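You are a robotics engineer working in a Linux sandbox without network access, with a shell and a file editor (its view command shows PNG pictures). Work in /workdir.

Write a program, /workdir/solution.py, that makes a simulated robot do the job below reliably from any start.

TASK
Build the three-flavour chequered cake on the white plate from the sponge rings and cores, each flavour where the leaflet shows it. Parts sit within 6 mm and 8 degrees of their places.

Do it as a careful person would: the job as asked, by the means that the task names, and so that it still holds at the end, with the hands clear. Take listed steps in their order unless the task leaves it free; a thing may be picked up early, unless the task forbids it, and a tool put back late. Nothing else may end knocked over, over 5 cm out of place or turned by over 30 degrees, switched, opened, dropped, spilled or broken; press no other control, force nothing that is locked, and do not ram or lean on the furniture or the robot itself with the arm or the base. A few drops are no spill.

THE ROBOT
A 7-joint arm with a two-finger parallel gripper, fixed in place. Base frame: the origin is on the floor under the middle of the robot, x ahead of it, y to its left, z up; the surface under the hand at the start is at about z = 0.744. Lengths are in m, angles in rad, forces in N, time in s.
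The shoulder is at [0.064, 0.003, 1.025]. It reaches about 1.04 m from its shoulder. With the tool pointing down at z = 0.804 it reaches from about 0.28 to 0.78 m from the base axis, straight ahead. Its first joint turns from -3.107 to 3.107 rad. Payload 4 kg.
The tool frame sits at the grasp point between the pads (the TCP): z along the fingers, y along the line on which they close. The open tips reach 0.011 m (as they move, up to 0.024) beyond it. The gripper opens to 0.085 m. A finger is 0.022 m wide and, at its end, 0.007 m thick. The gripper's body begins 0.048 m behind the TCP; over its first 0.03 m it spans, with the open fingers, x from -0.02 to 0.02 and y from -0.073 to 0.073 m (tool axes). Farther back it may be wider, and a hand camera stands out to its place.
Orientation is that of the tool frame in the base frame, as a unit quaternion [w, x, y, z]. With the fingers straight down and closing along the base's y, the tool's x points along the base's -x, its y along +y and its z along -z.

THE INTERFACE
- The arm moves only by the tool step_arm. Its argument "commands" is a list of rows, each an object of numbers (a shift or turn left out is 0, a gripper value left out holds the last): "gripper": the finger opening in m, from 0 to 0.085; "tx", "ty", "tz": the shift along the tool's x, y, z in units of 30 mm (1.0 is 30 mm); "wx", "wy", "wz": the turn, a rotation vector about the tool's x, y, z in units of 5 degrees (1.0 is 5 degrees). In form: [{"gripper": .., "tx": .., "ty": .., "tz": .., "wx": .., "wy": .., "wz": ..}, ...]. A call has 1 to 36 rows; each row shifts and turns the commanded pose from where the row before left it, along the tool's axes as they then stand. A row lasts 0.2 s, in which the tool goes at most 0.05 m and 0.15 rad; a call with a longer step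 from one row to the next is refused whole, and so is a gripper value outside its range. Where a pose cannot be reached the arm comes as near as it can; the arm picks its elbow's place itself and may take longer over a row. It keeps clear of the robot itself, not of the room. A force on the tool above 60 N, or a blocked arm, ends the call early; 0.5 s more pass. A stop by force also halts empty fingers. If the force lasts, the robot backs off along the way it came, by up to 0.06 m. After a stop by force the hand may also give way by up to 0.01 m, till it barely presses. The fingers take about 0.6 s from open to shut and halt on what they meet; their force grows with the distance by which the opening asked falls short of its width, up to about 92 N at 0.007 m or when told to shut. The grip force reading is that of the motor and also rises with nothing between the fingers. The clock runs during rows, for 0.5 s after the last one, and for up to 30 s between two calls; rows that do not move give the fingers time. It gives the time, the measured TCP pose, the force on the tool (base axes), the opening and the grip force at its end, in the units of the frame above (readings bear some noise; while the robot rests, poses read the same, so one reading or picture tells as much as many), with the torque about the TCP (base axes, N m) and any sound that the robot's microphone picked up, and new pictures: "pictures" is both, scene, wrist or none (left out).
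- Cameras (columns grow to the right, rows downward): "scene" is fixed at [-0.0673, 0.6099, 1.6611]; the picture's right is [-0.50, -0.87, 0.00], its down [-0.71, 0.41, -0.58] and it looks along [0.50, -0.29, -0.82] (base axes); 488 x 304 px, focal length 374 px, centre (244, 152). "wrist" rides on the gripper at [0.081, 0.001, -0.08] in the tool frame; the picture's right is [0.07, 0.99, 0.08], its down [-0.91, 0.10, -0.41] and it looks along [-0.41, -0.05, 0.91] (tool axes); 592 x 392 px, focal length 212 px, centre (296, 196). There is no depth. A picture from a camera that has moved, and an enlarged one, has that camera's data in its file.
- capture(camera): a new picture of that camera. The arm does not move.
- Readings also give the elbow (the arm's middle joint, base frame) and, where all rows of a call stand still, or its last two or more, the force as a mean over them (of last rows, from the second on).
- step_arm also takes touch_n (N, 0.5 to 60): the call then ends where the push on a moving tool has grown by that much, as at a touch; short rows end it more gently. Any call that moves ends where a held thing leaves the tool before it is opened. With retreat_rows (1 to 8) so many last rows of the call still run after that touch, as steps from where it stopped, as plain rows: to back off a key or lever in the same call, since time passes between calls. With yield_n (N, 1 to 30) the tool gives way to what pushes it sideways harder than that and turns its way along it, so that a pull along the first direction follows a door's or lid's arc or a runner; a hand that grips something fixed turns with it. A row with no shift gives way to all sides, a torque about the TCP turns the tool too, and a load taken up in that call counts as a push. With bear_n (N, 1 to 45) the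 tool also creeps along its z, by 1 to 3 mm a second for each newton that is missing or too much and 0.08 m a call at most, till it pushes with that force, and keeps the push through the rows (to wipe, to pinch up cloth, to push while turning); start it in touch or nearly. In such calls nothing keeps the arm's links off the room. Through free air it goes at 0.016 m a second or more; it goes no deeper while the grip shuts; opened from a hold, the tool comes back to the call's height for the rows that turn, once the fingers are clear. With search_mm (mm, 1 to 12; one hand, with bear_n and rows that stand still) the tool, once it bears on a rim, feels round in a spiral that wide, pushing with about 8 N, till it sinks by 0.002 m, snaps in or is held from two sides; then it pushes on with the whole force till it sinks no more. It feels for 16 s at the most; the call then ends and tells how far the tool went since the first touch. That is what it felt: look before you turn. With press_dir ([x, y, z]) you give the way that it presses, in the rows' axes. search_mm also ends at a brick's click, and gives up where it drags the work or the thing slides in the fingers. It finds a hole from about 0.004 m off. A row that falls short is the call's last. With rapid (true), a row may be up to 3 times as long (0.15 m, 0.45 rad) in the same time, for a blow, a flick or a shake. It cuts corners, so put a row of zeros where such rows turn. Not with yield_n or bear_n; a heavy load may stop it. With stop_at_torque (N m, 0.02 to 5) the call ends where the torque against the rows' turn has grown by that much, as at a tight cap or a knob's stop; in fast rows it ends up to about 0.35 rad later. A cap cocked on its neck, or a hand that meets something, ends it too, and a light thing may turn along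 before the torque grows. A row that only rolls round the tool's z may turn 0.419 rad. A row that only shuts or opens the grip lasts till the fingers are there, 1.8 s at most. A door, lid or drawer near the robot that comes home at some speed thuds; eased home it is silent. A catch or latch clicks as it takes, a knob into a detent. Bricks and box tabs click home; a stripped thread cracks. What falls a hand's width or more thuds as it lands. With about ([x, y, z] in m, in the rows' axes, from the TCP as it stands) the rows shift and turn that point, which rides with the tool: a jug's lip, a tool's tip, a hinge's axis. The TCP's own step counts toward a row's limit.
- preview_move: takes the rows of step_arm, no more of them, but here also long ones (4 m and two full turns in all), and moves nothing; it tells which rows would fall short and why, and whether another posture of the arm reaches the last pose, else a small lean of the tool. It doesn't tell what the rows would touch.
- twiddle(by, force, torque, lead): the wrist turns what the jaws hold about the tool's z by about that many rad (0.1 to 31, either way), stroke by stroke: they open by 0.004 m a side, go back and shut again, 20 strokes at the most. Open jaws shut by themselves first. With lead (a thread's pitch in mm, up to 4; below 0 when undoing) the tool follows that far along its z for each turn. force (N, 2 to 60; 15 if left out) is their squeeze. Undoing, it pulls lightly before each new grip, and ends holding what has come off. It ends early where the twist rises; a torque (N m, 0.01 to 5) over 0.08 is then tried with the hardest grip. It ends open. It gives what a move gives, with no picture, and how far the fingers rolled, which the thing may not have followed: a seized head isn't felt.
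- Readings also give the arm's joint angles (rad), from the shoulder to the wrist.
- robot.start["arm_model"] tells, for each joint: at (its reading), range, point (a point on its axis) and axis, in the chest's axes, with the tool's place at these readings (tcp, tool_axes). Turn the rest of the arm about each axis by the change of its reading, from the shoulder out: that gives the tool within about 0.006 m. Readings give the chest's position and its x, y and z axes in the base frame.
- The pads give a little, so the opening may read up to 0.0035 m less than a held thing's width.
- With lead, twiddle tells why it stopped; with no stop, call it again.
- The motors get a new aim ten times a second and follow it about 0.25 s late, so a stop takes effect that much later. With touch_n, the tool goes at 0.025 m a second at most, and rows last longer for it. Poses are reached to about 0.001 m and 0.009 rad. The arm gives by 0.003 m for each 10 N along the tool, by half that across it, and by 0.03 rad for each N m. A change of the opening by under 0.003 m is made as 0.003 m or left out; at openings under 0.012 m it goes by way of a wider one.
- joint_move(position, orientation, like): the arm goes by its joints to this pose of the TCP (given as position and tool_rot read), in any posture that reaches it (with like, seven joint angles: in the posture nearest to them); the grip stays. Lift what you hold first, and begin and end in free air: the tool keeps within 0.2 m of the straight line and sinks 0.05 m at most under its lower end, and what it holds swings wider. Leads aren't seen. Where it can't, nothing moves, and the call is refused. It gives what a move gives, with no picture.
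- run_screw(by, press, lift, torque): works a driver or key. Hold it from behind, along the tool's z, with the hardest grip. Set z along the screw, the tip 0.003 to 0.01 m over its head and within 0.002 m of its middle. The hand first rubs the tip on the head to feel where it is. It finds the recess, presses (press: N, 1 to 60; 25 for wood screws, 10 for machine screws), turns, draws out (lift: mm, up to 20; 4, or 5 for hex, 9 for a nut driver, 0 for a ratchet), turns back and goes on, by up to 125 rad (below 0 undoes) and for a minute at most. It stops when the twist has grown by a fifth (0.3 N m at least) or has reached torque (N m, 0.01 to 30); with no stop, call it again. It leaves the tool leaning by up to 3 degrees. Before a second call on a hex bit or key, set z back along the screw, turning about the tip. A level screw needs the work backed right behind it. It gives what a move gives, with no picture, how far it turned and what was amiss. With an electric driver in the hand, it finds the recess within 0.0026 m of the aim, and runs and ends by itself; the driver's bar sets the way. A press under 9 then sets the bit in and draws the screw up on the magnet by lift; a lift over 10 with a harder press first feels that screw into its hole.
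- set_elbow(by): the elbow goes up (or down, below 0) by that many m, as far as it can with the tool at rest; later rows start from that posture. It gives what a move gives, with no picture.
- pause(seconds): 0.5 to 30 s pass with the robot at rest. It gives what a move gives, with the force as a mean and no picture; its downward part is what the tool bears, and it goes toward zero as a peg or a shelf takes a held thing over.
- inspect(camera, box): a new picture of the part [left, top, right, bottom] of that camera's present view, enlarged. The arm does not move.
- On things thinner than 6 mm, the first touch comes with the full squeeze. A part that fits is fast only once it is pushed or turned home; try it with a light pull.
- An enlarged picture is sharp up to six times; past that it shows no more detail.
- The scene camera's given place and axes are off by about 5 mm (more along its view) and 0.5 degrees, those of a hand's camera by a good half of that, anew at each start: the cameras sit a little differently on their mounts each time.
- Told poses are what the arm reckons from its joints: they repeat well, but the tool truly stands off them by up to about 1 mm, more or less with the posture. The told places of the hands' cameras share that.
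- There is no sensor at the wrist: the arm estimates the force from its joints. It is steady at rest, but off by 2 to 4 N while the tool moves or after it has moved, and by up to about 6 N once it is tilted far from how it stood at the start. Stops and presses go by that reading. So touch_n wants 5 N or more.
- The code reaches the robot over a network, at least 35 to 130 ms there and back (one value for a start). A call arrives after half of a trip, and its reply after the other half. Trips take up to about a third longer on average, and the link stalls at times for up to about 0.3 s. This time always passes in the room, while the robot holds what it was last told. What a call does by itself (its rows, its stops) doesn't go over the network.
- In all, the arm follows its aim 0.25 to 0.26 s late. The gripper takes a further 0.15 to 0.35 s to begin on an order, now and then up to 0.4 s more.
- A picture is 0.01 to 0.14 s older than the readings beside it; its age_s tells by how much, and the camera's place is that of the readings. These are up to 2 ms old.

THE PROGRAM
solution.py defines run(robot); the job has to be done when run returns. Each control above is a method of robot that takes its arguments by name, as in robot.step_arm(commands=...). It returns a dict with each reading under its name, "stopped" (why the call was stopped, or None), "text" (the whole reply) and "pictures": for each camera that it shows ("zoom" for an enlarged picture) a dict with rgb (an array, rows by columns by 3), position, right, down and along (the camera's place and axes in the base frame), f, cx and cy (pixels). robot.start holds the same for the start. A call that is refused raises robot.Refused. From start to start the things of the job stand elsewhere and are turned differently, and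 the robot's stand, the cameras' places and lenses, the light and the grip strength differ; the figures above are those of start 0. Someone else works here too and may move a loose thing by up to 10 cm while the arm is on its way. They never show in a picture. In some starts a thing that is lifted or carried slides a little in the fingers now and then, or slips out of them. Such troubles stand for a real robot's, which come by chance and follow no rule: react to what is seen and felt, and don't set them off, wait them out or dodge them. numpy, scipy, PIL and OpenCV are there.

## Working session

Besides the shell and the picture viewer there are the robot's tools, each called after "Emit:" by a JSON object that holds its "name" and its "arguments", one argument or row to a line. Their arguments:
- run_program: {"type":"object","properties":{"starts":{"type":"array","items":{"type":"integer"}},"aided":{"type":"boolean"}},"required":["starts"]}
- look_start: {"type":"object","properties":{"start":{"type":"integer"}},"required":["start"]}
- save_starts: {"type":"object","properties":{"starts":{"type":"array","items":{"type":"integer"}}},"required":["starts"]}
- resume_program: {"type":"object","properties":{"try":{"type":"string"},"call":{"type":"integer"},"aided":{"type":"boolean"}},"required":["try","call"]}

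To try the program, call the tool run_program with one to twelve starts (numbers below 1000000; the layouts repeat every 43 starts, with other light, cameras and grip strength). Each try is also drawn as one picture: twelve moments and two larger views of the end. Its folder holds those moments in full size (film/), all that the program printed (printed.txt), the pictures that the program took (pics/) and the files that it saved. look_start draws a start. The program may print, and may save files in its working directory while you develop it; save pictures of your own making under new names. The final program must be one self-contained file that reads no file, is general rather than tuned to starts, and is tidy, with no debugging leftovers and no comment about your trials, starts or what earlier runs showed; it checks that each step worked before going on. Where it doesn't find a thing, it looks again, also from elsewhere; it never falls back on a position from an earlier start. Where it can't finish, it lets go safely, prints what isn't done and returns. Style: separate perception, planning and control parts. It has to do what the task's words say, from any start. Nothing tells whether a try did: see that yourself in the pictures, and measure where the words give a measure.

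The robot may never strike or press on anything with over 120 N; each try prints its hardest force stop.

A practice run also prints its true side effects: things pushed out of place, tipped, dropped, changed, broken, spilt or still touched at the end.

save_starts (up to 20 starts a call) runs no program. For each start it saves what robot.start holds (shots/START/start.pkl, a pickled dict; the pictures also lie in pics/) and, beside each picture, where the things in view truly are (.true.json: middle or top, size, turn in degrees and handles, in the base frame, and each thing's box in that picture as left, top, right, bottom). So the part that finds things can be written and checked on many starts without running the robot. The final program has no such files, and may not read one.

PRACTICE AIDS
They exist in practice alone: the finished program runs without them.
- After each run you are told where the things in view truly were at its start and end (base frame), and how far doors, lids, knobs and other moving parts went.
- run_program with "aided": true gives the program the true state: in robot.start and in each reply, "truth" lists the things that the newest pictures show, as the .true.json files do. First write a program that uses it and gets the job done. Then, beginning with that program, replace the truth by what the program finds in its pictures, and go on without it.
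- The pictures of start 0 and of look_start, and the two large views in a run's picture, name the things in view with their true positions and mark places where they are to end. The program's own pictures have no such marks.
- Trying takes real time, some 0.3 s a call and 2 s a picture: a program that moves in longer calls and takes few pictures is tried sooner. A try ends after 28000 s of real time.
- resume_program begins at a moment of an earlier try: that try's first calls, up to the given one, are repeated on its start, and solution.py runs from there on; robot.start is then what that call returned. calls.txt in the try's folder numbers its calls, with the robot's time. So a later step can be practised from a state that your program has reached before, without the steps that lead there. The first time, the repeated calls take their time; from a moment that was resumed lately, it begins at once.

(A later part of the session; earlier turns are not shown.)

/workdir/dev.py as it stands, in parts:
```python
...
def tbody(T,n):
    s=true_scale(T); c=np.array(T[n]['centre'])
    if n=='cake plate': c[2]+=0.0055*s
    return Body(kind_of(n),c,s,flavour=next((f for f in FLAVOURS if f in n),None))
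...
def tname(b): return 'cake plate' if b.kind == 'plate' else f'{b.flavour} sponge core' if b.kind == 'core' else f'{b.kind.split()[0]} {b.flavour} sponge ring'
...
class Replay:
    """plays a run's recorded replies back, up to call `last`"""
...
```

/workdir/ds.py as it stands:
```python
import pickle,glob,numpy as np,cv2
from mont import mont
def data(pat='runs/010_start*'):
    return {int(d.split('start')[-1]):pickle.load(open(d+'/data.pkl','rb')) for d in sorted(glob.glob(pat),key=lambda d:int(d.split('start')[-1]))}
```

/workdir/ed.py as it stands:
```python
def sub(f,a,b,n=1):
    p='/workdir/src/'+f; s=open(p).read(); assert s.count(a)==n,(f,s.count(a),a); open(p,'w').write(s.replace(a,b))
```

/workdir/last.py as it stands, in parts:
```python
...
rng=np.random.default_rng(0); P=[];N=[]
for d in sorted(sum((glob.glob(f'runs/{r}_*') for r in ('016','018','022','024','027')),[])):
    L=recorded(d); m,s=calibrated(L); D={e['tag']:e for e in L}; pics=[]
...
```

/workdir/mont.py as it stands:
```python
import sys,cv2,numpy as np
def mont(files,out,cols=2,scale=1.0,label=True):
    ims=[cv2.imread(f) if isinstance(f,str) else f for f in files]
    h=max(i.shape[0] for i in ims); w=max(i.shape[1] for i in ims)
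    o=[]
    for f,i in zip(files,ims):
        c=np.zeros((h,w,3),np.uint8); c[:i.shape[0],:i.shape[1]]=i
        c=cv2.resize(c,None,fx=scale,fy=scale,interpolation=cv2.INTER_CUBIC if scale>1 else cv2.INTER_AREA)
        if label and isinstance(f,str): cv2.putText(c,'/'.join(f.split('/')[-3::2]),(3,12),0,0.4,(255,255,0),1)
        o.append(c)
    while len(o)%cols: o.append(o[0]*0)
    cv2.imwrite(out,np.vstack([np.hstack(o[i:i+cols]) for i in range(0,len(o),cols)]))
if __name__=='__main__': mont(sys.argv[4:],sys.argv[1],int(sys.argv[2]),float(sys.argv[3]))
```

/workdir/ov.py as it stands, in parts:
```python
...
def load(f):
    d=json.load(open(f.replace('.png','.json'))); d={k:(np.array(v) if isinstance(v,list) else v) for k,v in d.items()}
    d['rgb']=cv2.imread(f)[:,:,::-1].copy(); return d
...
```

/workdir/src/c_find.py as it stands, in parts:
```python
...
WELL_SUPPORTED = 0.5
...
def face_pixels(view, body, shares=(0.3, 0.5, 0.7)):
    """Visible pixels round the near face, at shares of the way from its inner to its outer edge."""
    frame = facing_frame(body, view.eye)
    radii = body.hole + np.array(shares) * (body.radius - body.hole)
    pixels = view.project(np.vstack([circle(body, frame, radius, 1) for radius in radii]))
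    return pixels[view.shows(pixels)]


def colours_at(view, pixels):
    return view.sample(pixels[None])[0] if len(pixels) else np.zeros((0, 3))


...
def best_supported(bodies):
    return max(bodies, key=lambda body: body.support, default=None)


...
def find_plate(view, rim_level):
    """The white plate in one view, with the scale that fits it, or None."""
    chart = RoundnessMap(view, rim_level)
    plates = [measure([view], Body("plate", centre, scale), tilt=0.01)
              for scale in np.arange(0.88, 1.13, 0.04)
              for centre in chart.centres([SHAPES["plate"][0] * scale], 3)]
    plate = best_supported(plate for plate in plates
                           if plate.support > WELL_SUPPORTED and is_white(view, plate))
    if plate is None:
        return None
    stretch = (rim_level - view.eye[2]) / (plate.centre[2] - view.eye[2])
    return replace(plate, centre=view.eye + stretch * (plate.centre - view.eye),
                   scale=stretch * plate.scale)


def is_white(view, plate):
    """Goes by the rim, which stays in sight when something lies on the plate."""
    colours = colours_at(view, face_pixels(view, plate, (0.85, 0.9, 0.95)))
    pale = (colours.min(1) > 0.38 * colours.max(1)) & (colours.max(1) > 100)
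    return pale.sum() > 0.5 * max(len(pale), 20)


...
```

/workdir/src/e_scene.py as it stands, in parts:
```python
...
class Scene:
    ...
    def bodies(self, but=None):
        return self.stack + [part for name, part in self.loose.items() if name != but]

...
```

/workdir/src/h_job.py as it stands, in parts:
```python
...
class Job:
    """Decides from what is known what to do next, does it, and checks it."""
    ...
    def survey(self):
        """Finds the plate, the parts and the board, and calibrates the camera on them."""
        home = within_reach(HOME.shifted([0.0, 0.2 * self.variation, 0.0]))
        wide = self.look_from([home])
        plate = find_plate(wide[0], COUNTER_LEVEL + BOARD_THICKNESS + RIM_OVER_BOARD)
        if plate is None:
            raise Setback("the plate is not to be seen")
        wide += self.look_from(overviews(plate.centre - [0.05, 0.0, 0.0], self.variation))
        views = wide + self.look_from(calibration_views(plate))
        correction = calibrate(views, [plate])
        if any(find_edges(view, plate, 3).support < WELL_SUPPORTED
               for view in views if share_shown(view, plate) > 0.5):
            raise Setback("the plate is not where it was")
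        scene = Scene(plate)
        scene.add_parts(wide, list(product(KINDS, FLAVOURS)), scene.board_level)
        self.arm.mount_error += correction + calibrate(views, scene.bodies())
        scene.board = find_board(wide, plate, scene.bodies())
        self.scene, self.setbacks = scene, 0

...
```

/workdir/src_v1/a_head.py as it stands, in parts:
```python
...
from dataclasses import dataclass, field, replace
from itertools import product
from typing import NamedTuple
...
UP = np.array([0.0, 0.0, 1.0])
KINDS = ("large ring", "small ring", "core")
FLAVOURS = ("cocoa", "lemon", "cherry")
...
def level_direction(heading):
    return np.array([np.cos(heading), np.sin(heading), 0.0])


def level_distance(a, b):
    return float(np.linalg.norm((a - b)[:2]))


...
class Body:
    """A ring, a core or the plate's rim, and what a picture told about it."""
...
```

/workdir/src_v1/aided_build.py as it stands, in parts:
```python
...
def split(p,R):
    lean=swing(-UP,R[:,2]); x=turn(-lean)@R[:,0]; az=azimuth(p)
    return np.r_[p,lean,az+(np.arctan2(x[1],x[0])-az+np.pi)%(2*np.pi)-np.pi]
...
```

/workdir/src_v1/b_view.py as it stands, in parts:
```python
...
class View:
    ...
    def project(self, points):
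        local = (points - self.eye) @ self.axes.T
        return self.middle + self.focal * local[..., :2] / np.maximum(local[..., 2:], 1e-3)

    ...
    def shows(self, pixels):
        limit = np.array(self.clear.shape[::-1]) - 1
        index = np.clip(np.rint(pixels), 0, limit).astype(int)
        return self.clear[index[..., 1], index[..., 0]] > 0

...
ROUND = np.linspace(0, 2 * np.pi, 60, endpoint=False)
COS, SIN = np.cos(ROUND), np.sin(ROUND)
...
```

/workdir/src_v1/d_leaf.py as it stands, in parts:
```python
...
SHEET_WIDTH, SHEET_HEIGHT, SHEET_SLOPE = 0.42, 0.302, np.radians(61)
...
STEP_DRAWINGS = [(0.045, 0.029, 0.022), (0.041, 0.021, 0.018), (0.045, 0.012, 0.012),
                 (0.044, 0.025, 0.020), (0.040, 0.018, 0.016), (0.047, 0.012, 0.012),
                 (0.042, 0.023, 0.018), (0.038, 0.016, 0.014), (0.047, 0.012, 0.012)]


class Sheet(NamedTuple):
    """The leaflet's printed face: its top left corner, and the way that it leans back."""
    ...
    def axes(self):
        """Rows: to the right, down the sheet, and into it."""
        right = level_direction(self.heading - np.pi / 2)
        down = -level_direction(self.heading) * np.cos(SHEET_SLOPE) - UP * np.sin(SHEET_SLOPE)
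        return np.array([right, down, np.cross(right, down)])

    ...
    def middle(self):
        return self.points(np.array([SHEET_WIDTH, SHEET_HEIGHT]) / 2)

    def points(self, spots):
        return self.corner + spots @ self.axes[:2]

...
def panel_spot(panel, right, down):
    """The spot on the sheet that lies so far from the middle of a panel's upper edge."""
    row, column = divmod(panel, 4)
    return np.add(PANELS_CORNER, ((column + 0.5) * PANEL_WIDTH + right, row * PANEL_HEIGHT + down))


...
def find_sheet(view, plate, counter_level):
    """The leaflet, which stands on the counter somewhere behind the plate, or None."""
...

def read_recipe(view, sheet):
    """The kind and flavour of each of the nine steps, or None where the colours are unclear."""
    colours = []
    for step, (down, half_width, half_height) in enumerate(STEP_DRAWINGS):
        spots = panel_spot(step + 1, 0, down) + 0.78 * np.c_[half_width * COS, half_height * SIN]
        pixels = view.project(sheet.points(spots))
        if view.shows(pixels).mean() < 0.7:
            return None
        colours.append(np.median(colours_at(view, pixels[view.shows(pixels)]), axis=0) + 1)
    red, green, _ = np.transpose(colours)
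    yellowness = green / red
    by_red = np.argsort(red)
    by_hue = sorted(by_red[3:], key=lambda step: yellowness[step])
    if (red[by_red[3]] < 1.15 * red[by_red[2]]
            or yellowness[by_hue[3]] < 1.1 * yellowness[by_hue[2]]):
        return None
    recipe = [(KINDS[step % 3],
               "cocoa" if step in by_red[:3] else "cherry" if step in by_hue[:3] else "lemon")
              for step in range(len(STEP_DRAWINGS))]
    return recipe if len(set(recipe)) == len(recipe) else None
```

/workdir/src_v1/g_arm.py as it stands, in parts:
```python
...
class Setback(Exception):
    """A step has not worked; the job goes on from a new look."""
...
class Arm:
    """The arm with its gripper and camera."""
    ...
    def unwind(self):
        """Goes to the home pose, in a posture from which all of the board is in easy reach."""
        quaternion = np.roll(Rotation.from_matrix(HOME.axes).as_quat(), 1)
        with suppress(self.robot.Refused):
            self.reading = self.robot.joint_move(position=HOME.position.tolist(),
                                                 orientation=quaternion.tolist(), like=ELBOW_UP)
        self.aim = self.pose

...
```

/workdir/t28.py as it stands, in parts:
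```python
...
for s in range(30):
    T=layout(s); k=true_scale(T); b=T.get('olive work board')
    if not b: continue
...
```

View /tmp/a.png

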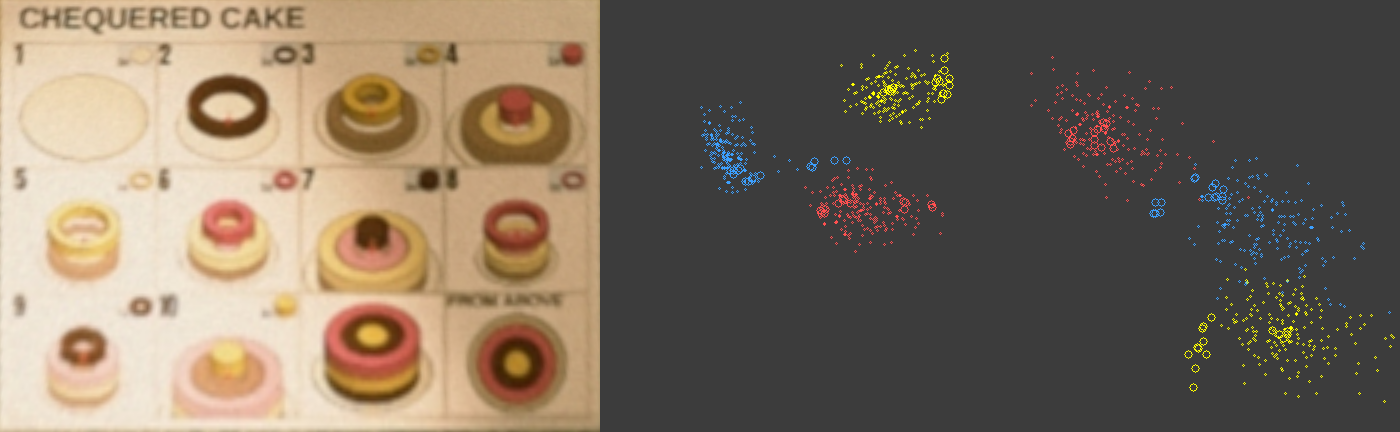

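```bash
cd /workdir && export OMP_NUM_THREADS=1 OPENBLAS_NUM_THREADS=1; python3 - <<'E'
from ed import sub
p='src/d_leaf.py'; s=open(p).read(); i=s.index('def read_recipe'); tail=s[s.index('    return recipe if len(set(recipe))'):].split('\n',1)[1]
open(p,'w').write(s[:i]+'''def ink_misfit(shade, flavour):
    """How unlike the flavour's ink a shade is; sunlight pales the ink once the paper is white."""
    gains = np.geomspace(0.6, 3.0, 40)
    gaps = np.minimum(np.outer(gains, INKS[flavour]), 1) - shade
    spreads = shade[0] * np.array([0.045, 0.045, 0.1])
    return np.min(((gaps / spreads) ** 2).sum(1) + (np.log(gains) / 0.3) ** 2)


def read_recipe(view, sheet):
    """The kind and flavour of each of the nine steps, or None where the colours are unclear."""
    shades = []
    for step, (down, half_width, half_height) in enumerate(STEP_DRAWINGS):
        drawing = panel_spot(step + 1, 0, down) + 0.78 * np.c_[half_width * COS, half_height * SIN]
        margin = panel_spot(step + 1, 0, 0.045) + np.c_[0.044 * COS, 0.036 * SIN]
        ink, paper = (colours_at(view, pixels[view.shows(pixels)])
                      for pixels in view.project(sheet.points(np.array([drawing, margin]))))
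        if min(len(ink), len(paper)) < 0.6 * len(ROUND):
            return None
        shades.append((np.median(ink, axis=0) + 1) / (np.percentile(paper, 75, axis=0) + 1))
    layers = []
    for first in range(len(KINDS)):  # each kind of part comes once in each flavour
        (least, order), (next_least, _), *_ = sorted(
            (sum(map(ink_misfit, shades[first::len(KINDS)], order)), order)
            for order in permutations(FLAVOURS))
        if next_least < least + 5:
            return None
        layers.append(order)
    return [name for layer in zip(*layers) for name in zip(KINDS, layer)]
'''.replace('layers','orders')+tail)
sub('d_leaf.py','''(0.047, 0.012, 0.012)]
''','''(0.047, 0.012, 0.012)]
# The share of the paper's red, green and blue that each flavour's ink leaves.
INKS = {"cocoa": (0.37, 0.26, 0.09), "lemon": (0.85, 0.73, 0.29), "cherry": (0.75, 0.42, 0.32)}
''')
sub('a_head.py','from itertools import product','from itertools import permutations, product')
E
cat >> dev.py <<'E'
def sunny(v,rng,z,centre,plane=None,par=None):
    """lays a sun patch, fixed in the room, over a view"""
    if par is None: par=dict(h=rng.uniform(0,7),c=centre+np.r_[rng.uniform(-.1,.1),rng.uniform(-.25,.25),0],w=rng.uniform(.1,.6),g=rng.uniform(1.4,2.0)*np.array([1,1.08,1.25]),soft=rng.uniform(.003,.04),ex=rng.uniform(.75,1.0))
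    y,x=np.mgrid[:v.rgb.shape[0],:v.rgb.shape[1]]; d=np.dstack([(x-v.middle[0])/v.focal,(y-v.middle[1])/v.focal,1+0*x])@v.axes
    p0,n=plane or (UP*z,UP); P=v.eye+d*((p0-v.eye)@n/(d@n+1e-9))[...,None]; t=(P-par['c'])@level_direction(par['h'])
    k=np.clip(np.minimum(t,par['w']-t)/par['soft'],0,1)[...,None]
    v=copy(v); v.rgb=np.clip(v.rgb*par['ex']*(1+k*(par['g']-1)),0,254).astype('f4'); return v,par
E
cat > t1.py <<'E'
from dev import *
R=pickle.load(open('/tmp/leafs.pkl','rb')); rng=np.random.default_rng(1); from collections import Counter
C=Counter(); M=[]
for s,v,sheet,rec in R:
    v.rgb=v.rgb.astype('f4')
    for k in range(9):
        w=sunny(v,rng,0,sheet.middle,(sheet.corner,sheet.axes[2]))[0] if k else v
        sh=sheet
        if k==1:
            sh=find_sheet(w,Body('plate',sheet.middle-[.26,0,0]),sheet.middle[2]-SHEET_HEIGHT/2*np.sin(SHEET_SLOPE)); M.append(round(sh.match,2) if sh else 0)
        r=sh and read_recipe(w,sh); res='none' if r is None else 'ok' if [f for _,f in r]==rec and [k for k,_ in r]==list(KINDS)*3 else 'WRONG'; C[min(k,2),res]+=1
        if res!='ok': print(s,k,res,end='; ')
print(C,sorted(M)[:10])
E
python3 t1.py
```

```text
22 8 none; 445999 3 none; 826957 8 WRONG; 826957 4 none; 826957 6 none; 826957 3 none; 826957 4 none; Counter({(2, 'ok'): 441, (0, 'ok'): 64, (1, 'ok'): 64, (2, 'none'): 6, (2, 'WRONG'): 1}) [0.77, 0.8, 0.8, 0.81, 0.82, 0.82, 0.82, 0.83, 0.83, 0.83]
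```

```bash
cd /workdir && export OMP_NUM_THREADS=1 OPENBLAS_NUM_THREADS=1; cat > surv.py <<'E'
from dev import *
part,sun=int(sys.argv[1]),int(sys.argv[2]); rng=np.random.default_rng(part+10*sun); par=None
look0=Arm.look
def look(s):
    global par
    v=look0(s)
    if sun: v,par=sunny(v,rng,0.77,np.array([.6,0,0]),par=par)
    return v
Arm.look=look
ds=sorted(sum((glob.glob(f'runs/{r}_*') for r in sys.argv[3].split(',')),[]))[part::2]; ok=0
for d in ds:
    par=None; rb=Replay(d,19); job=Job(rb); job.arm.unwind(); t=time.time()
    try: job.survey()
    except (Setback,Done) as e: print(d,repr(e)); continue
    bad=[(b.name,((b.centre-tbody(rb.T,tname(b)).centre)*1e3).round().tolist(),round(b.support,2)) for b in job.scene.bodies() if np.linalg.norm(b.centre-tbody(rb.T,tname(b)).centre)>.003]
    miss=[n for n in product(KINDS,FLAVOURS) if n not in job.scene.loose]; B=rb.T['olive work board']; be=level_distance(job.scene.board.middle,np.array(B['centre']))
    if bad or miss or be>.01: print(d,'%.0fs'%(time.time()-t),bad,miss,'board %.0f'%(be*1e3),flush=True)
    else: ok+=1
print(ok,len(ds))
E
(timeout 560 python3 surv.py 0 1 016,018,024 > /tmp/o0 2>&1 & timeout 560 python3 surv.py 1 1 016,018,024 > /tmp/o1 2>&1; wait); cat /tmp/o0 /tmp/o1;  grep -c "err" /dev/null; for d in runs/035_*; do grep -A10 "^< survey" $d/printed.txt | grep err | awk -v d=$d '{for(i=1;i<=NF;i++) if($i=="sup") s=s" "$(i+1)} END{print d,NR,s}'; done
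```

```text
runs/016_start0 47s [(('plate', None), [19.0, -193.0, -1.0], 0.99), (('core', 'lemon'), [-2.0, -0.0, 9.0], 0.65), (('core', 'cherry'), [2.0, -1.0, 7.0], 0.58)] [('large ring', 'cocoa'), ('large ring', 'lemon'), ('large ring', 'cherry'), ('small ring', 'cocoa'), ('small ring', 'lemon'), ('small ring', 'cherry'), ('core', 'cocoa')] board 24
runs/016_start4 31s [(('core', 'lemon'), [2.0, -6.0, -8.0], 0.69)] [] board 1
runs/016_start8 12s [(('plate', None), [-1.0, 0.0, 3.0], 0.96)] [] board 2
runs/018_start21 19s [(('core', 'lemon'), [2.0, -1.0, -3.0], 0.7)] [] board 0
runs/024_start46 28s [(('core', 'lemon'), [-90.0, 244.0, 7.0], 0.59)] [('small ring', 'lemon')] board 0
runs/024_start56 29s [(('core', 'cocoa'), [1.0, -2.0, -4.0], 0.74)] [] board 1
9 15
runs/016_start13 53s [(('plate', None), [-34.0, 206.0, 12.0], 0.99)] [('large ring', 'cocoa'), ('large ring', 'lemon'), ('large ring', 'cherry'), ('small ring', 'cocoa'), ('small ring', 'lemon'), ('small ring', 'cherry'), ('core', 'cocoa'), ('core', 'lemon'), ('core', 'cherry')] board 2
runs/016_start5 17s [(('large ring', 'cherry'), [204.0, -196.0, 6.0], 0.7), (('small ring', 'cherry'), [-0.0, 0.0, 3.0], 0.66)] [('large ring', 'lemon')] board 1
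13 15
0
runs/035_start249235 10  1.00 0.82 0.88 0.87 0.83 0.85 0.87 0.89 0.76 0.96
runs/035_start278479 10  0.99 0.85 0.91 0.88 0.90 0.94 0.89 0.94 0.89 0.93
runs/035_start445999 10  0.99 0.82 0.82 0.81 0.79 0.83 0.79 0.85 0.81 0.85
runs/035_start486314 10  0.98 0.83 0.84 0.87 0.81 0.75 0.87 0.75 0.89 0.89
runs/035_start500979 10  0.99 0.80 0.90 0.87 0.77 0.81 0.77 0.87 0.86 0.92
runs/035_start518585 10  1.00 0.90 0.86 0.90 0.89 0.88 0.85 0.71 0.85 0.84
runs/035_start584174 10  0.99 0.80 0.88 0.90 0.76 0.82 0.85 0.71 0.80 0.86
runs/035_start595344 10  0.99 0.87 0.82 0.87 0.79 0.83 0.82 0.87 0.84 0.81
runs/035_start682737 10  0.98 0.83 0.88 0.87 0.79 0.84 0.81 0.83 0.86 0.80
runs/035_start739 10  0.99 0.87 0.88 0.83 0.73 0.88 0.79 0.74 0.87 0.80
runs/035_start760850 10  0.99 0.85 0.84 0.89 0.79 0.83 0.79 0.81 0.82 0.84
runs/035_start826957 10  0.98 0.60 0.82 0.83 0.74 0.71 0.76 0.81 0.82 0.88
```

```bash
cd /workdir && export OMP_NUM_THREADS=1 OPENBLAS_NUM_THREADS=1; python3 - <<'E'
from ed import sub
sub('c_find.py','''    plate = best_supported(plate for plate in plates
                           if plate.support > WELL_SUPPORTED and is_white(view, plate))
''','''    plate = best_supported(plate for plate in plates if plate.support > WELL_SUPPORTED
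                           and is_white(view, plate) and is_white(view, plate, (0.2, 0.4)))
''')
sub('c_find.py','''def is_white(view, plate):
    """Goes by the rim, which stays in sight when something lies on the plate."""
    colours = colours_at(view, face_pixels(view, plate, (0.85, 0.9, 0.95)))
''','''def is_white(view, plate, shares=(0.85, 0.9, 0.95)):
    """Goes by default by the rim, which stays in sight when something lies on the plate."""
    colours = colours_at(view, face_pixels(view, plate, shares))
''')
sub('h_job.py','''        self.arm.mount_error += ''','''        if len(scene.loose) < 6:
            raise Setback("too few of the parts are to be seen")
        self.arm.mount_error += ''')
E
./mk.sh debug; cat > t2.py <<'E'
from dev import *
R=pickle.load(open('cols.pkl','rb')); W={}
done={int(d.split('start')[1]) for d in glob.glob('runs/0[1-9]*') if d[5:8]>='016'}
for s,cam,f,k,c,sup in R:
    if f!='plate' and sup>.65: W.setdefault((s,cam,f),[]).append(np.log(c.sum()))
S={}
for (s,cam,f),v in W.items(): S.setdefault(s,[]).append(np.ptp(v))
print([(s,s%43,round(float(np.mean(v)),2),'x'*(s in done)) for s,v in sorted(S.items(),key=lambda x:-np.mean(x[1]))[:36]])
E
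python3 t2.py
```

```text
1835 solution.py
[(12, 12, 0.4, 'x'), (682737, 26, 0.36, 'x'), (22, 22, 0.33, 'x'), (500979, 29, 0.33, 'x'), (187422, 28, 0.31, ''), (847401, 0, 0.31, ''), (826957, 24, 0.29, 'x'), (611124, 8, 0.27, ''), (81364, 8, 0.27, ''), (256001, 22, 0.26, ''), (3, 3, 0.26, 'x'), (832054, 4, 0.26, ''), (188143, 18, 0.26, ''), (486314, 27, 0.25, 'x'), (417923, 6, 0.25, ''), (760850, 8, 0.24, 'x'), (595344, 9, 0.24, 'x'), (8557, 0, 0.24, ''), (752802, 1, 0.24, ''), (354579, 1, 0.23, ''), (441328, 19, 0.22, ''), (10, 10, 0.22, 'x'), (678456, 2, 0.22, ''), (524910, 9, 0.22, ''), (47183, 12, 0.21, ''), (840848, 26, 0.21, ''), (570708, 12, 0.2, ''), (509995, 15, 0.2, ''), (249235, 7, 0.2, 'x'), (179595, 27, 0.19, ''), (209897, 14, 0.18, ''), (8, 8, 0.18, 'x'), (111264, 23, 0.18, ''), (206375, 18, 0.18, ''), (666893, 6, 0.18, ''), (5, 5, 0.18, 'x')]
```

Emit:
{"name": "run_program", "arguments": {
  "starts": [486314,826957,187422,847401,611124,256001,832054,188143,417923,752802,47183,509995],
  "aided": true
}}

```text
start 486314: the program ran to its end; ended at 458 s after 268 calls; force stops 0; side effects: none; picture: runs/036_start486314/film.png
truly, at the start (base frame, m): cake plate middle [0.66, 0.054, 0.763], turned -103.0 degrees; large cocoa sponge ring middle [0.572, 0.418, 0.768], turned -135.0 degrees; small cherry sponge ring middle [0.612, -0.292, 0.768], turned -52.0 degrees; lemon sponge core middle [0.796, -0.278, 0.76], turned 17.0 degrees; large cherry sponge ring middle [0.69, -0.147, 0.768], turned 99.0 degrees; small lemon sponge ring middle [0.5, -0.127, 0.768], turned -12.0 degrees; cocoa sponge core middle [0.49, 0.003, 0.768], turned 130.0 degrees; large lemon sponge ring middle [0.67, 0.268, 0.768], turned 96.0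 degrees; small cocoa sponge ring middle [0.525, 0.275, 0.768], turned 122.0 degrees; cherry sponge core middle [0.553, -0.22, 0.768], turned -38.0 degrees; olive work board middle [0.609, 0.064, 0.748], turned -87.0 degrees
truly, at the end (base frame, m): cake plate middle [0.66, 0.054, 0.763], turned -103.0 degrees; large cocoa sponge ring middle [0.661, 0.054, 0.776], turned -169.0 degrees; large cherry sponge ring middle [0.66, 0.054, 0.799], turned 117.0 degrees; large lemon sponge ring middle [0.66, 0.054, 0.823], turned 77.0 degrees; small cocoa sponge ring middle [0.66, 0.054, 0.823], turned 96.0 degrees; cherry sponge core middle [0.66, 0.054, 0.822], turned -8.0 degrees; olive work board middle [0.609, 0.064, 0.748], turned -87.0 degrees
                                                                                                                                                                                                                                                                                                                                                                                                                                                                                                                                                                                                                                                                                                                                                                                                                                                                                                                                                                                                                                                                                                                                                                                                                                                                                                                                                                                                                                                                                                                                                                                                                                                                                                       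                                                                                                                                                                                                                                                                                                                                                                                                                                                                                                                                                                                                                                                                                
SUM 458s cpu 53 real 484 !130 the cherry small ring is not where it was | co t39 p55 | !210 the lemon core needs another grip | The cake is built. co,ch,le,ch,le,co,le,co,ch | TRUE xy<=1.4 z<=0.8 tilt<=0

start 826957: the program ran to its end; ended at 405 s after 259 calls; force stops 0; side effects: none; picture: runs/036_start826957/film.png
truly, at the start (base frame, m): cake plate middle [0.635, 0.124, 0.769], turned -97.0 degrees; large cocoa sponge ring middle [0.713, 0.354, 0.775], turned 174.0 degrees; small lemon sponge ring middle [0.428, -0.047, 0.775], turned 170.0 degrees; cherry sponge core middle [0.483, 0.085, 0.775], turned -64.0 degrees; large lemon sponge ring middle [0.508, 0.444, 0.775], turned 53.0 degrees; small cherry sponge ring middle [0.405, -0.172, 0.775], turned 168.0 degrees; cocoa sponge core middle [0.449, 0.213, 0.775], turned 138.0 degrees; large cherry sponge ring middle [0.655, -0.099, 0.775], turned -64.0 degrees; small cocoa sponge ring middle [0.455, 0.321, 0.775], turned 97.0 degrees; lemon sponge core middle [0.628, -0.227, 0.775], turned -93.0 degrees; olive work board middle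 [0.588, 0.139, 0.753], turned -96.0 degrees
truly, at the end (base frame, m): cake plate middle [0.635, 0.124, 0.769], turned -97.0 degrees; large cocoa sponge ring middle [0.634, 0.124, 0.784], turned 157.0 degrees; large lemon sponge ring middle [0.635, 0.124, 0.811], turned 20.0 degrees; large cherry sponge ring middle [0.634, 0.124, 0.837], turned -42.0 degrees; small cocoa sponge ring middle [0.634, 0.124, 0.837], turned 70.0 degrees; lemon sponge core middle [0.634, 0.124, 0.837], turned -128.0 degrees; olive work board middle [0.588, 0.139, 0.753], turned -96.0 degrees
                                                                                                                                                                                                                                                                                                                                                                                                                                                                                                                                                                                                                                                                                                                                                                                                                                                                                                                                                                                                                                                                                                                                                                                                                                                                                                                                                                                                                                                                                                                                                                                                                                                                                                                                                                                                                                                                                       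                                                                                                                                                                                                                                                                                                                                                                                                                                                                                                                 
SUM 405s cpu 42 real 442 !342 the lemon core is not in the fingers | !348 the lemon core is not where it was | The cake is built. co,le,ch,le,ch,co,ch,co,le | TRUE xy<=1.4 z<=0.5 tilt<=0

start 187422: the program ran to its end; ended at 372 s after 231 calls; force stops 0; side effects: none; picture: runs/036_start187422/film.png
truly, at the start (base frame, m): cake plate middle [0.597, 0.29, 0.76], turned -94.0 degrees; large lemon sponge ring middle [0.603, 0.463, 0.766], turned -20.0 degrees; small cocoa sponge ring middle [0.426, 0.424, 0.766], turned 17.0 degrees; cherry sponge core middle [0.64, -0.066, 0.766], turned 96.0 degrees; large cocoa sponge ring middle [0.609, 0.097, 0.766], turned -144.0 degrees; small cherry sponge ring middle [0.471, -0.075, 0.766], turned -133.0 degrees; lemon sponge core middle [0.446, 0.336, 0.766], turned -92.0 degrees; large cherry sponge ring middle [0.363, 0.592, 0.766], turned 78.0 degrees; small lemon sponge ring middle [0.412, 0.087, 0.766], turned 60.0 degrees; cocoa sponge core middle [0.482, 0.211, 0.766], turned -113.0 degrees; olive work board middle [0.54, 0.276, 0.745], turned -84.0 degrees
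truly, at the end (base frame, m): cake plate middle [0.597, 0.29, 0.76], turned -94.0 degrees; large lemon sponge ring middle [0.596, 0.29, 0.774], turned -32.0 degrees; large cocoa sponge ring middle [0.596, 0.289, 0.799], turned -126.0 degrees; large cherry sponge ring middle [0.596, 0.289, 0.823], turned 43.0 degrees; small lemon sponge ring middle [0.596, 0.29, 0.823], turned 75.0 degrees; cocoa sponge core middle [0.597, 0.289, 0.823], turned -114.0 degrees
                                                                                                                                                                                                                                                                                                                                                                                                                                                                                                                                                                                                                                                                                                                                                                                                                                                                                                                                                                                                                                                                                                                                                                                                                                                                                                                                                                                                                                                                                                                                                                                                                                                                                                                                                                                                                                                                                                                                                                                                            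                                                                                                                                                                                                                                                                                                                                                                                                                                                                                  
SUM 372s cpu 33 real 384 The cake is built. le,co,ch,co,ch,le,ch,le,co | TRUE xy<=2.2 z<=0.6 tilt<=0

start 847401: the program ran to its end; ended at 375 s after 231 calls; force stops 0; side effects: none; picture: runs/036_start847401/film.png
truly, at the start (base frame, m): cake plate middle [0.555, 0.298, 0.768], turned -67.0 degrees; large cocoa sponge ring middle [0.512, 0.462, 0.773], turned -126.0 degrees; small lemon sponge ring middle [0.35, 0.498, 0.773], turned -166.0 degrees; cherry sponge core middle [0.338, 0.286, 0.773], turned -62.0 degrees; large lemon sponge ring middle [0.574, 0.104, 0.773], turned 72.0 degrees; small cherry sponge ring middle [0.512, -0.043, 0.773], turned 98.0 degrees; cocoa sponge core middle [0.413, 0.338, 0.773], turned 136.0 degrees; large cherry sponge ring middle [0.414, 0.655, 0.773], turned 39.0 degrees; small cocoa sponge ring middle [0.396, -0.021, 0.773], turned -170.0 degrees; lemon sponge core middle [0.683, -0.001, 0.773], turned 122.0 degrees
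truly, at the end (base frame, m): cake plate middle [0.555, 0.298, 0.768], turned -67.0 degrees; large cocoa sponge ring middle [0.555, 0.299, 0.782], turned -141.0 degrees; large lemon sponge ring middle [0.555, 0.298, 0.806], turned 92.0 degrees; large cherry sponge ring middle [0.556, 0.299, 0.83], turned 8.0 degrees; small cocoa sponge ring middle [0.557, 0.3, 0.83], turned -136.0 degrees; lemon sponge core middle [0.557, 0.3, 0.83], turned 151.0 degrees
                                                                                                                                                                                                                                                                                                                                                                                                                                                                                                                                                                                                                                                                                                                                                                                                                                                                                                                                                                                                                                                                                                                                                                                                                                                                                                                                                                                                                                                                                                                                                                                                                                                                                                                                                                                                                                                                                                                                                                                                                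                                                                                                                                                                                                                                                                                                                                                                                                                                                                              
SUM 375s cpu 30 real 394 The cake is built. co,le,ch,le,ch,co,ch,co,le | TRUE xy<=2.8 z<=0.7 tilt<=0

start 611124: the program ran to its end; ended at 393 s after 231 calls; force stops 0; side effects: none; picture: runs/036_start611124/film.png
truly, at the start (base frame, m): cake plate middle [0.731, -0.064, 0.759], turned -85.0 degrees; large cocoa sponge ring middle [0.704, -0.231, 0.765], turned -16.0 degrees; small cherry sponge ring middle [0.526, -0.18, 0.765], turned 133.0 degrees; lemon sponge core middle [0.76, -0.412, 0.765], turned 110.0 degrees; large cherry sponge ring middle [0.601, 0.312, 0.763], turned 37.0 degrees; small lemon sponge ring middle [0.532, -0.333, 0.765], turned -37.0 degrees; cocoa sponge core middle [0.54, -0.042, 0.765], turned 60.0 degrees; large lemon sponge ring middle [0.771, 0.123, 0.765], turned -100.0 degrees; small cocoa sponge ring middle [0.595, 0.108, 0.765], turned -119.0 degrees; cherry sponge core middle [0.558, 0.015, 0.765], turned -26.0 degrees; olive work board middle [0.674, -0.048, 0.744], turned -100.0 degrees
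truly, at the end (base frame, m): cake plate middle [0.731, -0.064, 0.759], turned -85.0 degrees; large cocoa sponge ring middle [0.731, -0.064, 0.774], turned -2.0 degrees; large cherry sponge ring middle [0.731, -0.064, 0.798], turned -48.0 degrees; large lemon sponge ring middle [0.731, -0.064, 0.823], turned -115.0 degrees; small cocoa sponge ring middle [0.732, -0.064, 0.823], turned -136.0 degrees; cherry sponge core middle [0.731, -0.065, 0.823], turned -33.0 degrees; olive work board middle [0.674, -0.048, 0.744], turned -100.0 degrees
                                                                                                                                                                                                                                                                                                                                                                                                                                                                                                                                                                                                                                                                                                                                                                                                                                                                                                                                                                                                                                                                                                                                                                                                                                                                                                                                                                                                                                                                                                                                                                                                                                                                                                                                                                                                                                                                                                                         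                                                                                                                                                                                                                                                                                                                                                                                                                                                                                                                                             
SUM 393s cpu 51 real 430 co t0 p20 | la t13 p5 | The cake is built. co,ch,le,ch,le,co,le,co,ch | TRUE xy<=2.2 z<=0.6 tilt<=0

start 256001: the program ran to its end; ended at 376 s after 231 calls; force stops 0; side effects: none; picture: runs/036_start256001/film.png
truly, at the start (base frame, m): cake plate middle [0.678, 0.135, 0.763], turned -73.0 degrees; large cocoa sponge ring middle [0.726, -0.036, 0.769], turned 123.0 degrees; small lemon sponge ring middle [0.546, -0.06, 0.769], turned 178.0 degrees; cherry sponge core middle [0.522, 0.102, 0.769], turned 74.0 degrees; large lemon sponge ring middle [0.71, 0.36, 0.769], turned -10.0 degrees; small cherry sponge ring middle [0.483, 0.313, 0.769], turned 111.0 degrees; cocoa sponge core middle [0.56, 0.36, 0.769], turned 63.0 degrees; large cherry sponge ring middle [0.505, 0.486, 0.768], turned -144.0 degrees; small cocoa sponge ring middle [0.604, -0.246, 0.769], turned -38.0 degrees; lemon sponge core middle [0.8, -0.204, 0.769], turned 53.0 degrees; olive work board middle [0.633, 0.118, 0.748], turned -85.0 degrees
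truly, at the end (base frame, m): cake plate middle [0.678, 0.135, 0.763], turned -73.0 degrees; large cocoa sponge ring middle [0.678, 0.135, 0.778], turned 138.0 degrees; large lemon sponge ring middle [0.679, 0.135, 0.802], turned -27.0 degrees; large cherry sponge ring middle [0.679, 0.136, 0.827], turned -168.0 degrees; small cocoa sponge ring middle [0.68, 0.136, 0.827], turned 0.0 degrees; lemon sponge core middle [0.68, 0.137, 0.827], turned 80.0 degrees; olive work board middle [0.633, 0.118, 0.748], turned -85.0 degrees
                                                                                                                                                                                                                                                                                                                                                                                                                                                                                                                                                                                                                                                                                                                                                                                                                                                                                                                                                                                                                                                                                                                                                                                                                                                                                                                                                                                                                                                                                                                                                                                                                                                                                                                                                                                                                                                                                                                                       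                                                                                                                                                                                                                                                                                                                                                                                                                                                                                                                               
SUM 376s cpu 33 real 396 la t14 p5 | co t0 p15 | The cake is built. co,le,ch,le,ch,co,ch,co,le | TRUE xy<=2.8 z<=0.6 tilt<=0

start 832054: the program ran to its end; ended at 357 s after 231 calls; force stops 0; side effects: none; picture: runs/036_start832054/film.png
truly, at the start (base frame, m): cake plate middle [0.559, -0.12, 0.754], turned -97.0 degrees; large lemon sponge ring middle [0.541, 0.221, 0.759], turned 23.0 degrees; small cherry sponge ring middle [0.426, 0.039, 0.759], turned -162.0 degrees; cocoa sponge core middle [0.458, -0.054, 0.759], turned -96.0 degrees; large cherry sponge ring middle [0.576, -0.279, 0.759], turned 132.0 degrees; small cocoa sponge ring middle [0.417, -0.438, 0.759], turned -155.0 degrees; lemon sponge core middle [0.594, -0.515, 0.742], turned 164.0 degrees; large cocoa sponge ring middle [0.635, 0.067, 0.759], turned -87.0 degrees; small lemon sponge ring middle [0.392, -0.224, 0.759], turned -113.0 degrees; cherry sponge core middle [0.421, -0.139, 0.759], turned -88.0 degrees; olive work board middle [0.535, -0.106, 0.739], turned -104.0 degrees
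truly, at the end (base frame, m): cake plate middle [0.559, -0.12, 0.754], turned -97.0 degrees; large lemon sponge ring middle [0.559, -0.12, 0.768], turned -15.0 degrees; large cherry sponge ring middle [0.561, -0.12, 0.791], turned 147.0 degrees; large cocoa sponge ring middle [0.559, -0.12, 0.815], turned -108.0 degrees; small lemon sponge ring middle [0.559, -0.12, 0.815], turned -92.0 degrees; cherry sponge core middle [0.559, -0.12, 0.815], turned -79.0 degrees; olive work board middle [0.535, -0.106, 0.739], turned -104.0 degrees
                                                                                                                                                                                                                                                                                                                                                                                                                                                                                                                                                                                                                                                                                                                                                                                                                                                                                                                                                                                                                                                                                                                                                                                                                                                                                                                                                                                                                                                                                                                                                                                                                                                                                                                                                                                                                                                                                                                               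                                                                                                                                                                                                                                                                                                                                                                                                                                                                                                                                                               
SUM 357s cpu 33 real 367 The cake is built. le,ch,co,ch,co,le,co,le,ch | TRUE xy<=2.2 z<=0.5 tilt<=0

start 188143: the program ran to its end; ended at 368 s after 232 calls; force stops 0; side effects: none; picture: runs/036_start188143/film.png
truly, at the start (base frame, m): cake plate middle [0.755, -0.015, 0.763], turned -163.0 degrees; large lemon sponge ring middle [0.738, 0.245, 0.769], turned -153.0 degrees; small cherry sponge ring middle [0.595, 0.162, 0.769], turned -170.0 degrees; cocoa sponge core middle [0.548, 0.02, 0.769], turned -143.0 degrees; large cherry sponge ring middle [0.745, -0.195, 0.769], turned 12.0 degrees; small cocoa sponge ring middle [0.619, -0.372, 0.769], turned 174.0 degrees; lemon sponge core middle [0.533, -0.096, 0.769], turned -134.0 degrees; large cocoa sponge ring middle [0.527, 0.292, 0.769], turned 94.0 degrees; small lemon sponge ring middle [0.533, -0.195, 0.769], turned -165.0 degrees; cherry sponge core middle [0.541, -0.3, 0.769], turned 152.0 degrees; olive work board middle [0.665, -0.007, 0.748], turned -89.0 degrees
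truly, at the end (base frame, m): cake plate middle [0.755, -0.015, 0.763], turned -163.0 degrees; large lemon sponge ring middle [0.755, -0.015, 0.779], turned -174.0 degrees; large cherry sponge ring middle [0.756, -0.014, 0.805], turned 28.0 degrees; large cocoa sponge ring middle [0.755, -0.015, 0.831], turned 61.0 degrees; small lemon sponge ring middle [0.756, -0.015, 0.831], turned -144.0 degrees; cherry sponge core middle [0.756, -0.015, 0.831], turned -177.0 degrees; olive work board middle [0.665, -0.007, 0.748], turned -89.0 degrees
                                                                                                                                                                                                                                                                                                                                                                                                                                                                                                                                                                                                                                                                                                                                                                                                                                                                                                                                                                                                                                                                                                                                                                                                                                                                                                                                                                                                                                                                                                                                                                                                                                                                                                                                                                                                                                                                                                                         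                                                                                                                                                                                                                                                                                                                                                                                                                                                                                                             
SUM 368s cpu 30 real 376 !141 stopped in row 1: the held thing left the tool;  | The cake is built. le,ch,co,ch,co,le,co,le,ch | TRUE xy<=1.4 z<=0.8 tilt<=0

start 417923: the program ran to its end; ended at 387 s after 231 calls; force stops 0; side effects: none; picture: runs/036_start417923/film.png
truly, at the start (base frame, m): cake plate middle [0.606, 0.108, 0.769], turned -76.0 degrees; large lemon sponge ring middle [0.653, -0.09, 0.774], turned 70.0 degrees; small cherry sponge ring middle [0.477, -0.016, 0.774], turned -56.0 degrees; cocoa sponge core middle [0.408, 0.119, 0.765], turned 97.0 degrees; large cherry sponge ring middle [0.535, 0.506, 0.77], turned -69.0 degrees; small cocoa sponge ring middle [0.546, -0.244, 0.774], turned 82.0 degrees; lemon sponge core middle [0.63, -0.24, 0.774], turned -127.0 degrees; large cocoa sponge ring middle [0.651, 0.302, 0.774], turned -115.0 degrees; small lemon sponge ring middle [0.435, 0.343, 0.774], turned 31.0 degrees; cherry sponge core middle [0.434, 0.198, 0.774], turned -151.0 degrees; olive work board middle [0.579, 0.114, 0.753], turned -88.0 degrees
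truly, at the end (base frame, m): cake plate middle [0.606, 0.108, 0.769], turned -76.0 degrees; large lemon sponge ring middle [0.606, 0.107, 0.783], turned 90.0 degrees; large cherry sponge ring middle [0.606, 0.106, 0.808], turned -85.0 degrees; large cocoa sponge ring middle [0.607, 0.107, 0.833], turned -131.0 degrees; small lemon sponge ring middle [0.607, 0.107, 0.833], turned -1.0 degrees; cherry sponge core middle [0.606, 0.107, 0.833], turned -173.0 degrees; olive work board middle [0.579, 0.114, 0.753], turned -88.0 degrees
                                                                                                                                                                                                                                                                                                                                                                                                                                                                                                                                                                                                                                                                                                                                                                                                                                                                                                                                                                                                                                                                                                                                                                                                                                                                                                                                                                                                                                                                                                                                                                                                                                                                                                                                                                                                                                                                                                                                  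                                                                                                                                                                                                                                                                                                                                                                                                                                                                                                                                  
SUM 387s cpu 49 real 429 co t26 p10 | la t12 p10 | The cake is built. le,ch,co,ch,co,le,co,le,ch | TRUE xy<=3.2 z<=0.9 tilt<=0

start 752802: the program ran to its end; ended at 370 s after 231 calls; force stops 0; side effects: none; picture: runs/036_start752802/film.png
truly, at the start (base frame, m): cake plate middle [0.634, 0.063, 0.763], turned -109.0 degrees; large cocoa sponge ring middle [0.618, -0.162, 0.769], turned -33.0 degrees; small cherry sponge ring middle [0.476, 0.244, 0.769], turned -158.0 degrees; lemon sponge core middle [0.66, -0.33, 0.769], turned -140.0 degrees; large cherry sponge ring middle [0.672, 0.325, 0.769], turned 51.0 degrees; small lemon sponge ring middle [0.469, -0.202, 0.769], turned 67.0 degrees; cocoa sponge core middle [0.497, 0.086, 0.769], turned 42.0 degrees; large lemon sponge ring middle [0.519, 0.441, 0.769], turned 39.0 degrees; small cocoa sponge ring middle [0.475, -0.068, 0.769], turned 113.0 degrees; cherry sponge core middle [0.461, 0.138, 0.769], turned -77.0 degrees; olive work board middle [0.582, 0.058, 0.747], turned -94.0 degrees
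truly, at the end (base frame, m): cake plate middle [0.634, 0.063, 0.763], turned -109.0 degrees; large cocoa sponge ring middle [0.634, 0.063, 0.779], turned -11.0 degrees; large cherry sponge ring middle [0.634, 0.063, 0.805], turned 29.0 degrees; large lemon sponge ring middle [0.635, 0.063, 0.832], turned 1.0 degrees; small cocoa sponge ring middle [0.635, 0.062, 0.832], turned 138.0 degrees; cherry sponge core middle [0.635, 0.063, 0.832], turned -90.0 degrees; olive work board middle [0.582, 0.058, 0.747], turned -94.0 degrees
                                                                                                                                                                                                                                                                                                                                                                                                                                                                                                                                                                                                                                                                                                                                                                                                                                                                                                                                                                                                                                                                                                                                                                                                                                                                                                                                                                                                                                                                                                                                                                                                                                                                                                                                                                                                                                                                                                                                    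                                                                                                                                                                                                                                                                                                                                                                                                                                                                                                                                                          
SUM 370s cpu 29 real 369 The cake is built. co,ch,le,ch,le,co,le,co,ch | TRUE xy<=1.4 z<=0.6 tilt<=0

start 47183: the program ran to its end; ended at 360 s after 231 calls; force stops 0; side effects: none; picture: runs/036_start47183/film.png
truly, at the start (base frame, m): cake plate middle [0.57, 0.101, 0.761], turned -83.0 degrees; large cocoa sponge ring middle [0.589, -0.065, 0.767], turned -148.0 degrees; small lemon sponge ring middle [0.382, 0.283, 0.767], turned -45.0 degrees; cherry sponge core middle [0.621, -0.221, 0.767], turned -100.0 degrees; large lemon sponge ring middle [0.552, 0.272, 0.767], turned 69.0 degrees; small cherry sponge ring middle [0.368, -0.04, 0.767], turned 39.0 degrees; cocoa sponge core middle [0.394, 0.126, 0.767], turned 91.0 degrees; large cherry sponge ring middle [0.414, 0.482, 0.763], turned 95.0 degrees; small cocoa sponge ring middle [0.423, -0.279, 0.761], turned 22.0 degrees; lemon sponge core middle [0.523, -0.225, 0.767], turned 152.0 degrees; olive work board middle [0.511, 0.105, 0.746], turned -91.0 degrees
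truly, at the end (base frame, m): cake plate middle [0.57, 0.101, 0.761], turned -83.0 degrees; large cocoa sponge ring middle [0.57, 0.101, 0.775], turned -130.0 degrees; large lemon sponge ring middle [0.57, 0.101, 0.8], turned 51.0 degrees; large cherry sponge ring middle [0.569, 0.101, 0.825], turned 83.0 degrees; small cocoa sponge ring middle [0.569, 0.101, 0.825], turned 82.0 degrees; lemon sponge core middle [0.569, 0.102, 0.825], turned -171.0 degrees; olive work board middle [0.511, 0.105, 0.746], turned -91.0 degrees
                                                                                                                                                                                                                                                                                                                                                                                                                                                                                                                                                                                                                                                                                                                                                                                                                                                                                                                                                                                                                                                                                                                                                                                                                                                                                                                                                                                                                                                                                                                                                                                                                                                                                                                                                                                                                                                                                                                                         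                                                                                                                                                                                                                                                                                                                                                                                                                                                                                                                             
SUM 360s cpu 30 real 364 la t11 p5 | sm t14 p0 | The cake is built. co,le,ch,le,ch,co,ch,co,le | TRUE xy<=1.4 z<=0.4 tilt<=0

start 509995: the program ran to its end; ended at 411 s after 246 calls; force stops 0; side effects: none; picture: runs/036_start509995/film.png
truly, at the start (base frame, m): cake plate middle [0.615, 0.003, 0.754], turned -100.0 degrees; large cocoa sponge ring middle [0.533, 0.395, 0.76], turned 74.0 degrees; small lemon sponge ring middle [0.465, 0.164, 0.76], turned 107.0 degrees; cherry sponge core middle [0.424, 0.013, 0.76], turned 141.0 degrees; large lemon sponge ring middle [0.607, -0.211, 0.76], turned -29.0 degrees; small cherry sponge ring middle [0.388, -0.122, 0.76], turned -61.0 degrees; cocoa sponge core middle [0.428, 0.078, 0.76], turned -151.0 degrees; large cherry sponge ring middle [0.67, 0.212, 0.76], turned 98.0 degrees; small cocoa sponge ring middle [0.446, -0.321, 0.76], turned -58.0 degrees; lemon sponge core middle [0.665, -0.374, 0.75], turned 175.0 degrees; olive work board middle [0.559, 0.041, 0.739], turned -98.0 degrees
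truly, at the end (base frame, m): cake plate middle [0.615, 0.003, 0.754], turned -100.0 degrees; large cocoa sponge ring middle [0.615, 0.002, 0.768], turned 35.0 degrees; large lemon sponge ring middle [0.615, 0.003, 0.792], turned -7.0 degrees; large cherry sponge ring middle [0.615, 0.003, 0.816], turned 75.0 degrees; small cocoa sponge ring middle [0.615, 0.002, 0.816], turned -17.0 degrees; lemon sponge core middle [0.614, 0.002, 0.816], turned -147.0 degrees; olive work board middle [0.559, 0.041, 0.739], turned -98.0 degrees
                                                                                                                                                                                                                                                                                                                                                                                                                                                                                                                                                                                                                                                                                                                                                                                                                                                                                                                                                                                                                                                                                                                                                                                                                                                                                                                                                                                                                                                                                                                                                                                                                                                                                                                                                                                                                                                                                                                                    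                                                                                                                                                                                                                                                                                                                                                                                                                                                                                            
SUM 411s cpu 43 real 447 !288 the cherry large ring is not where it was | co t28 p30 | The cake is built. co,le,ch,le,ch,co,ch,co,le | TRUE xy<=1.4 z<=0.0 tilt<=0
```

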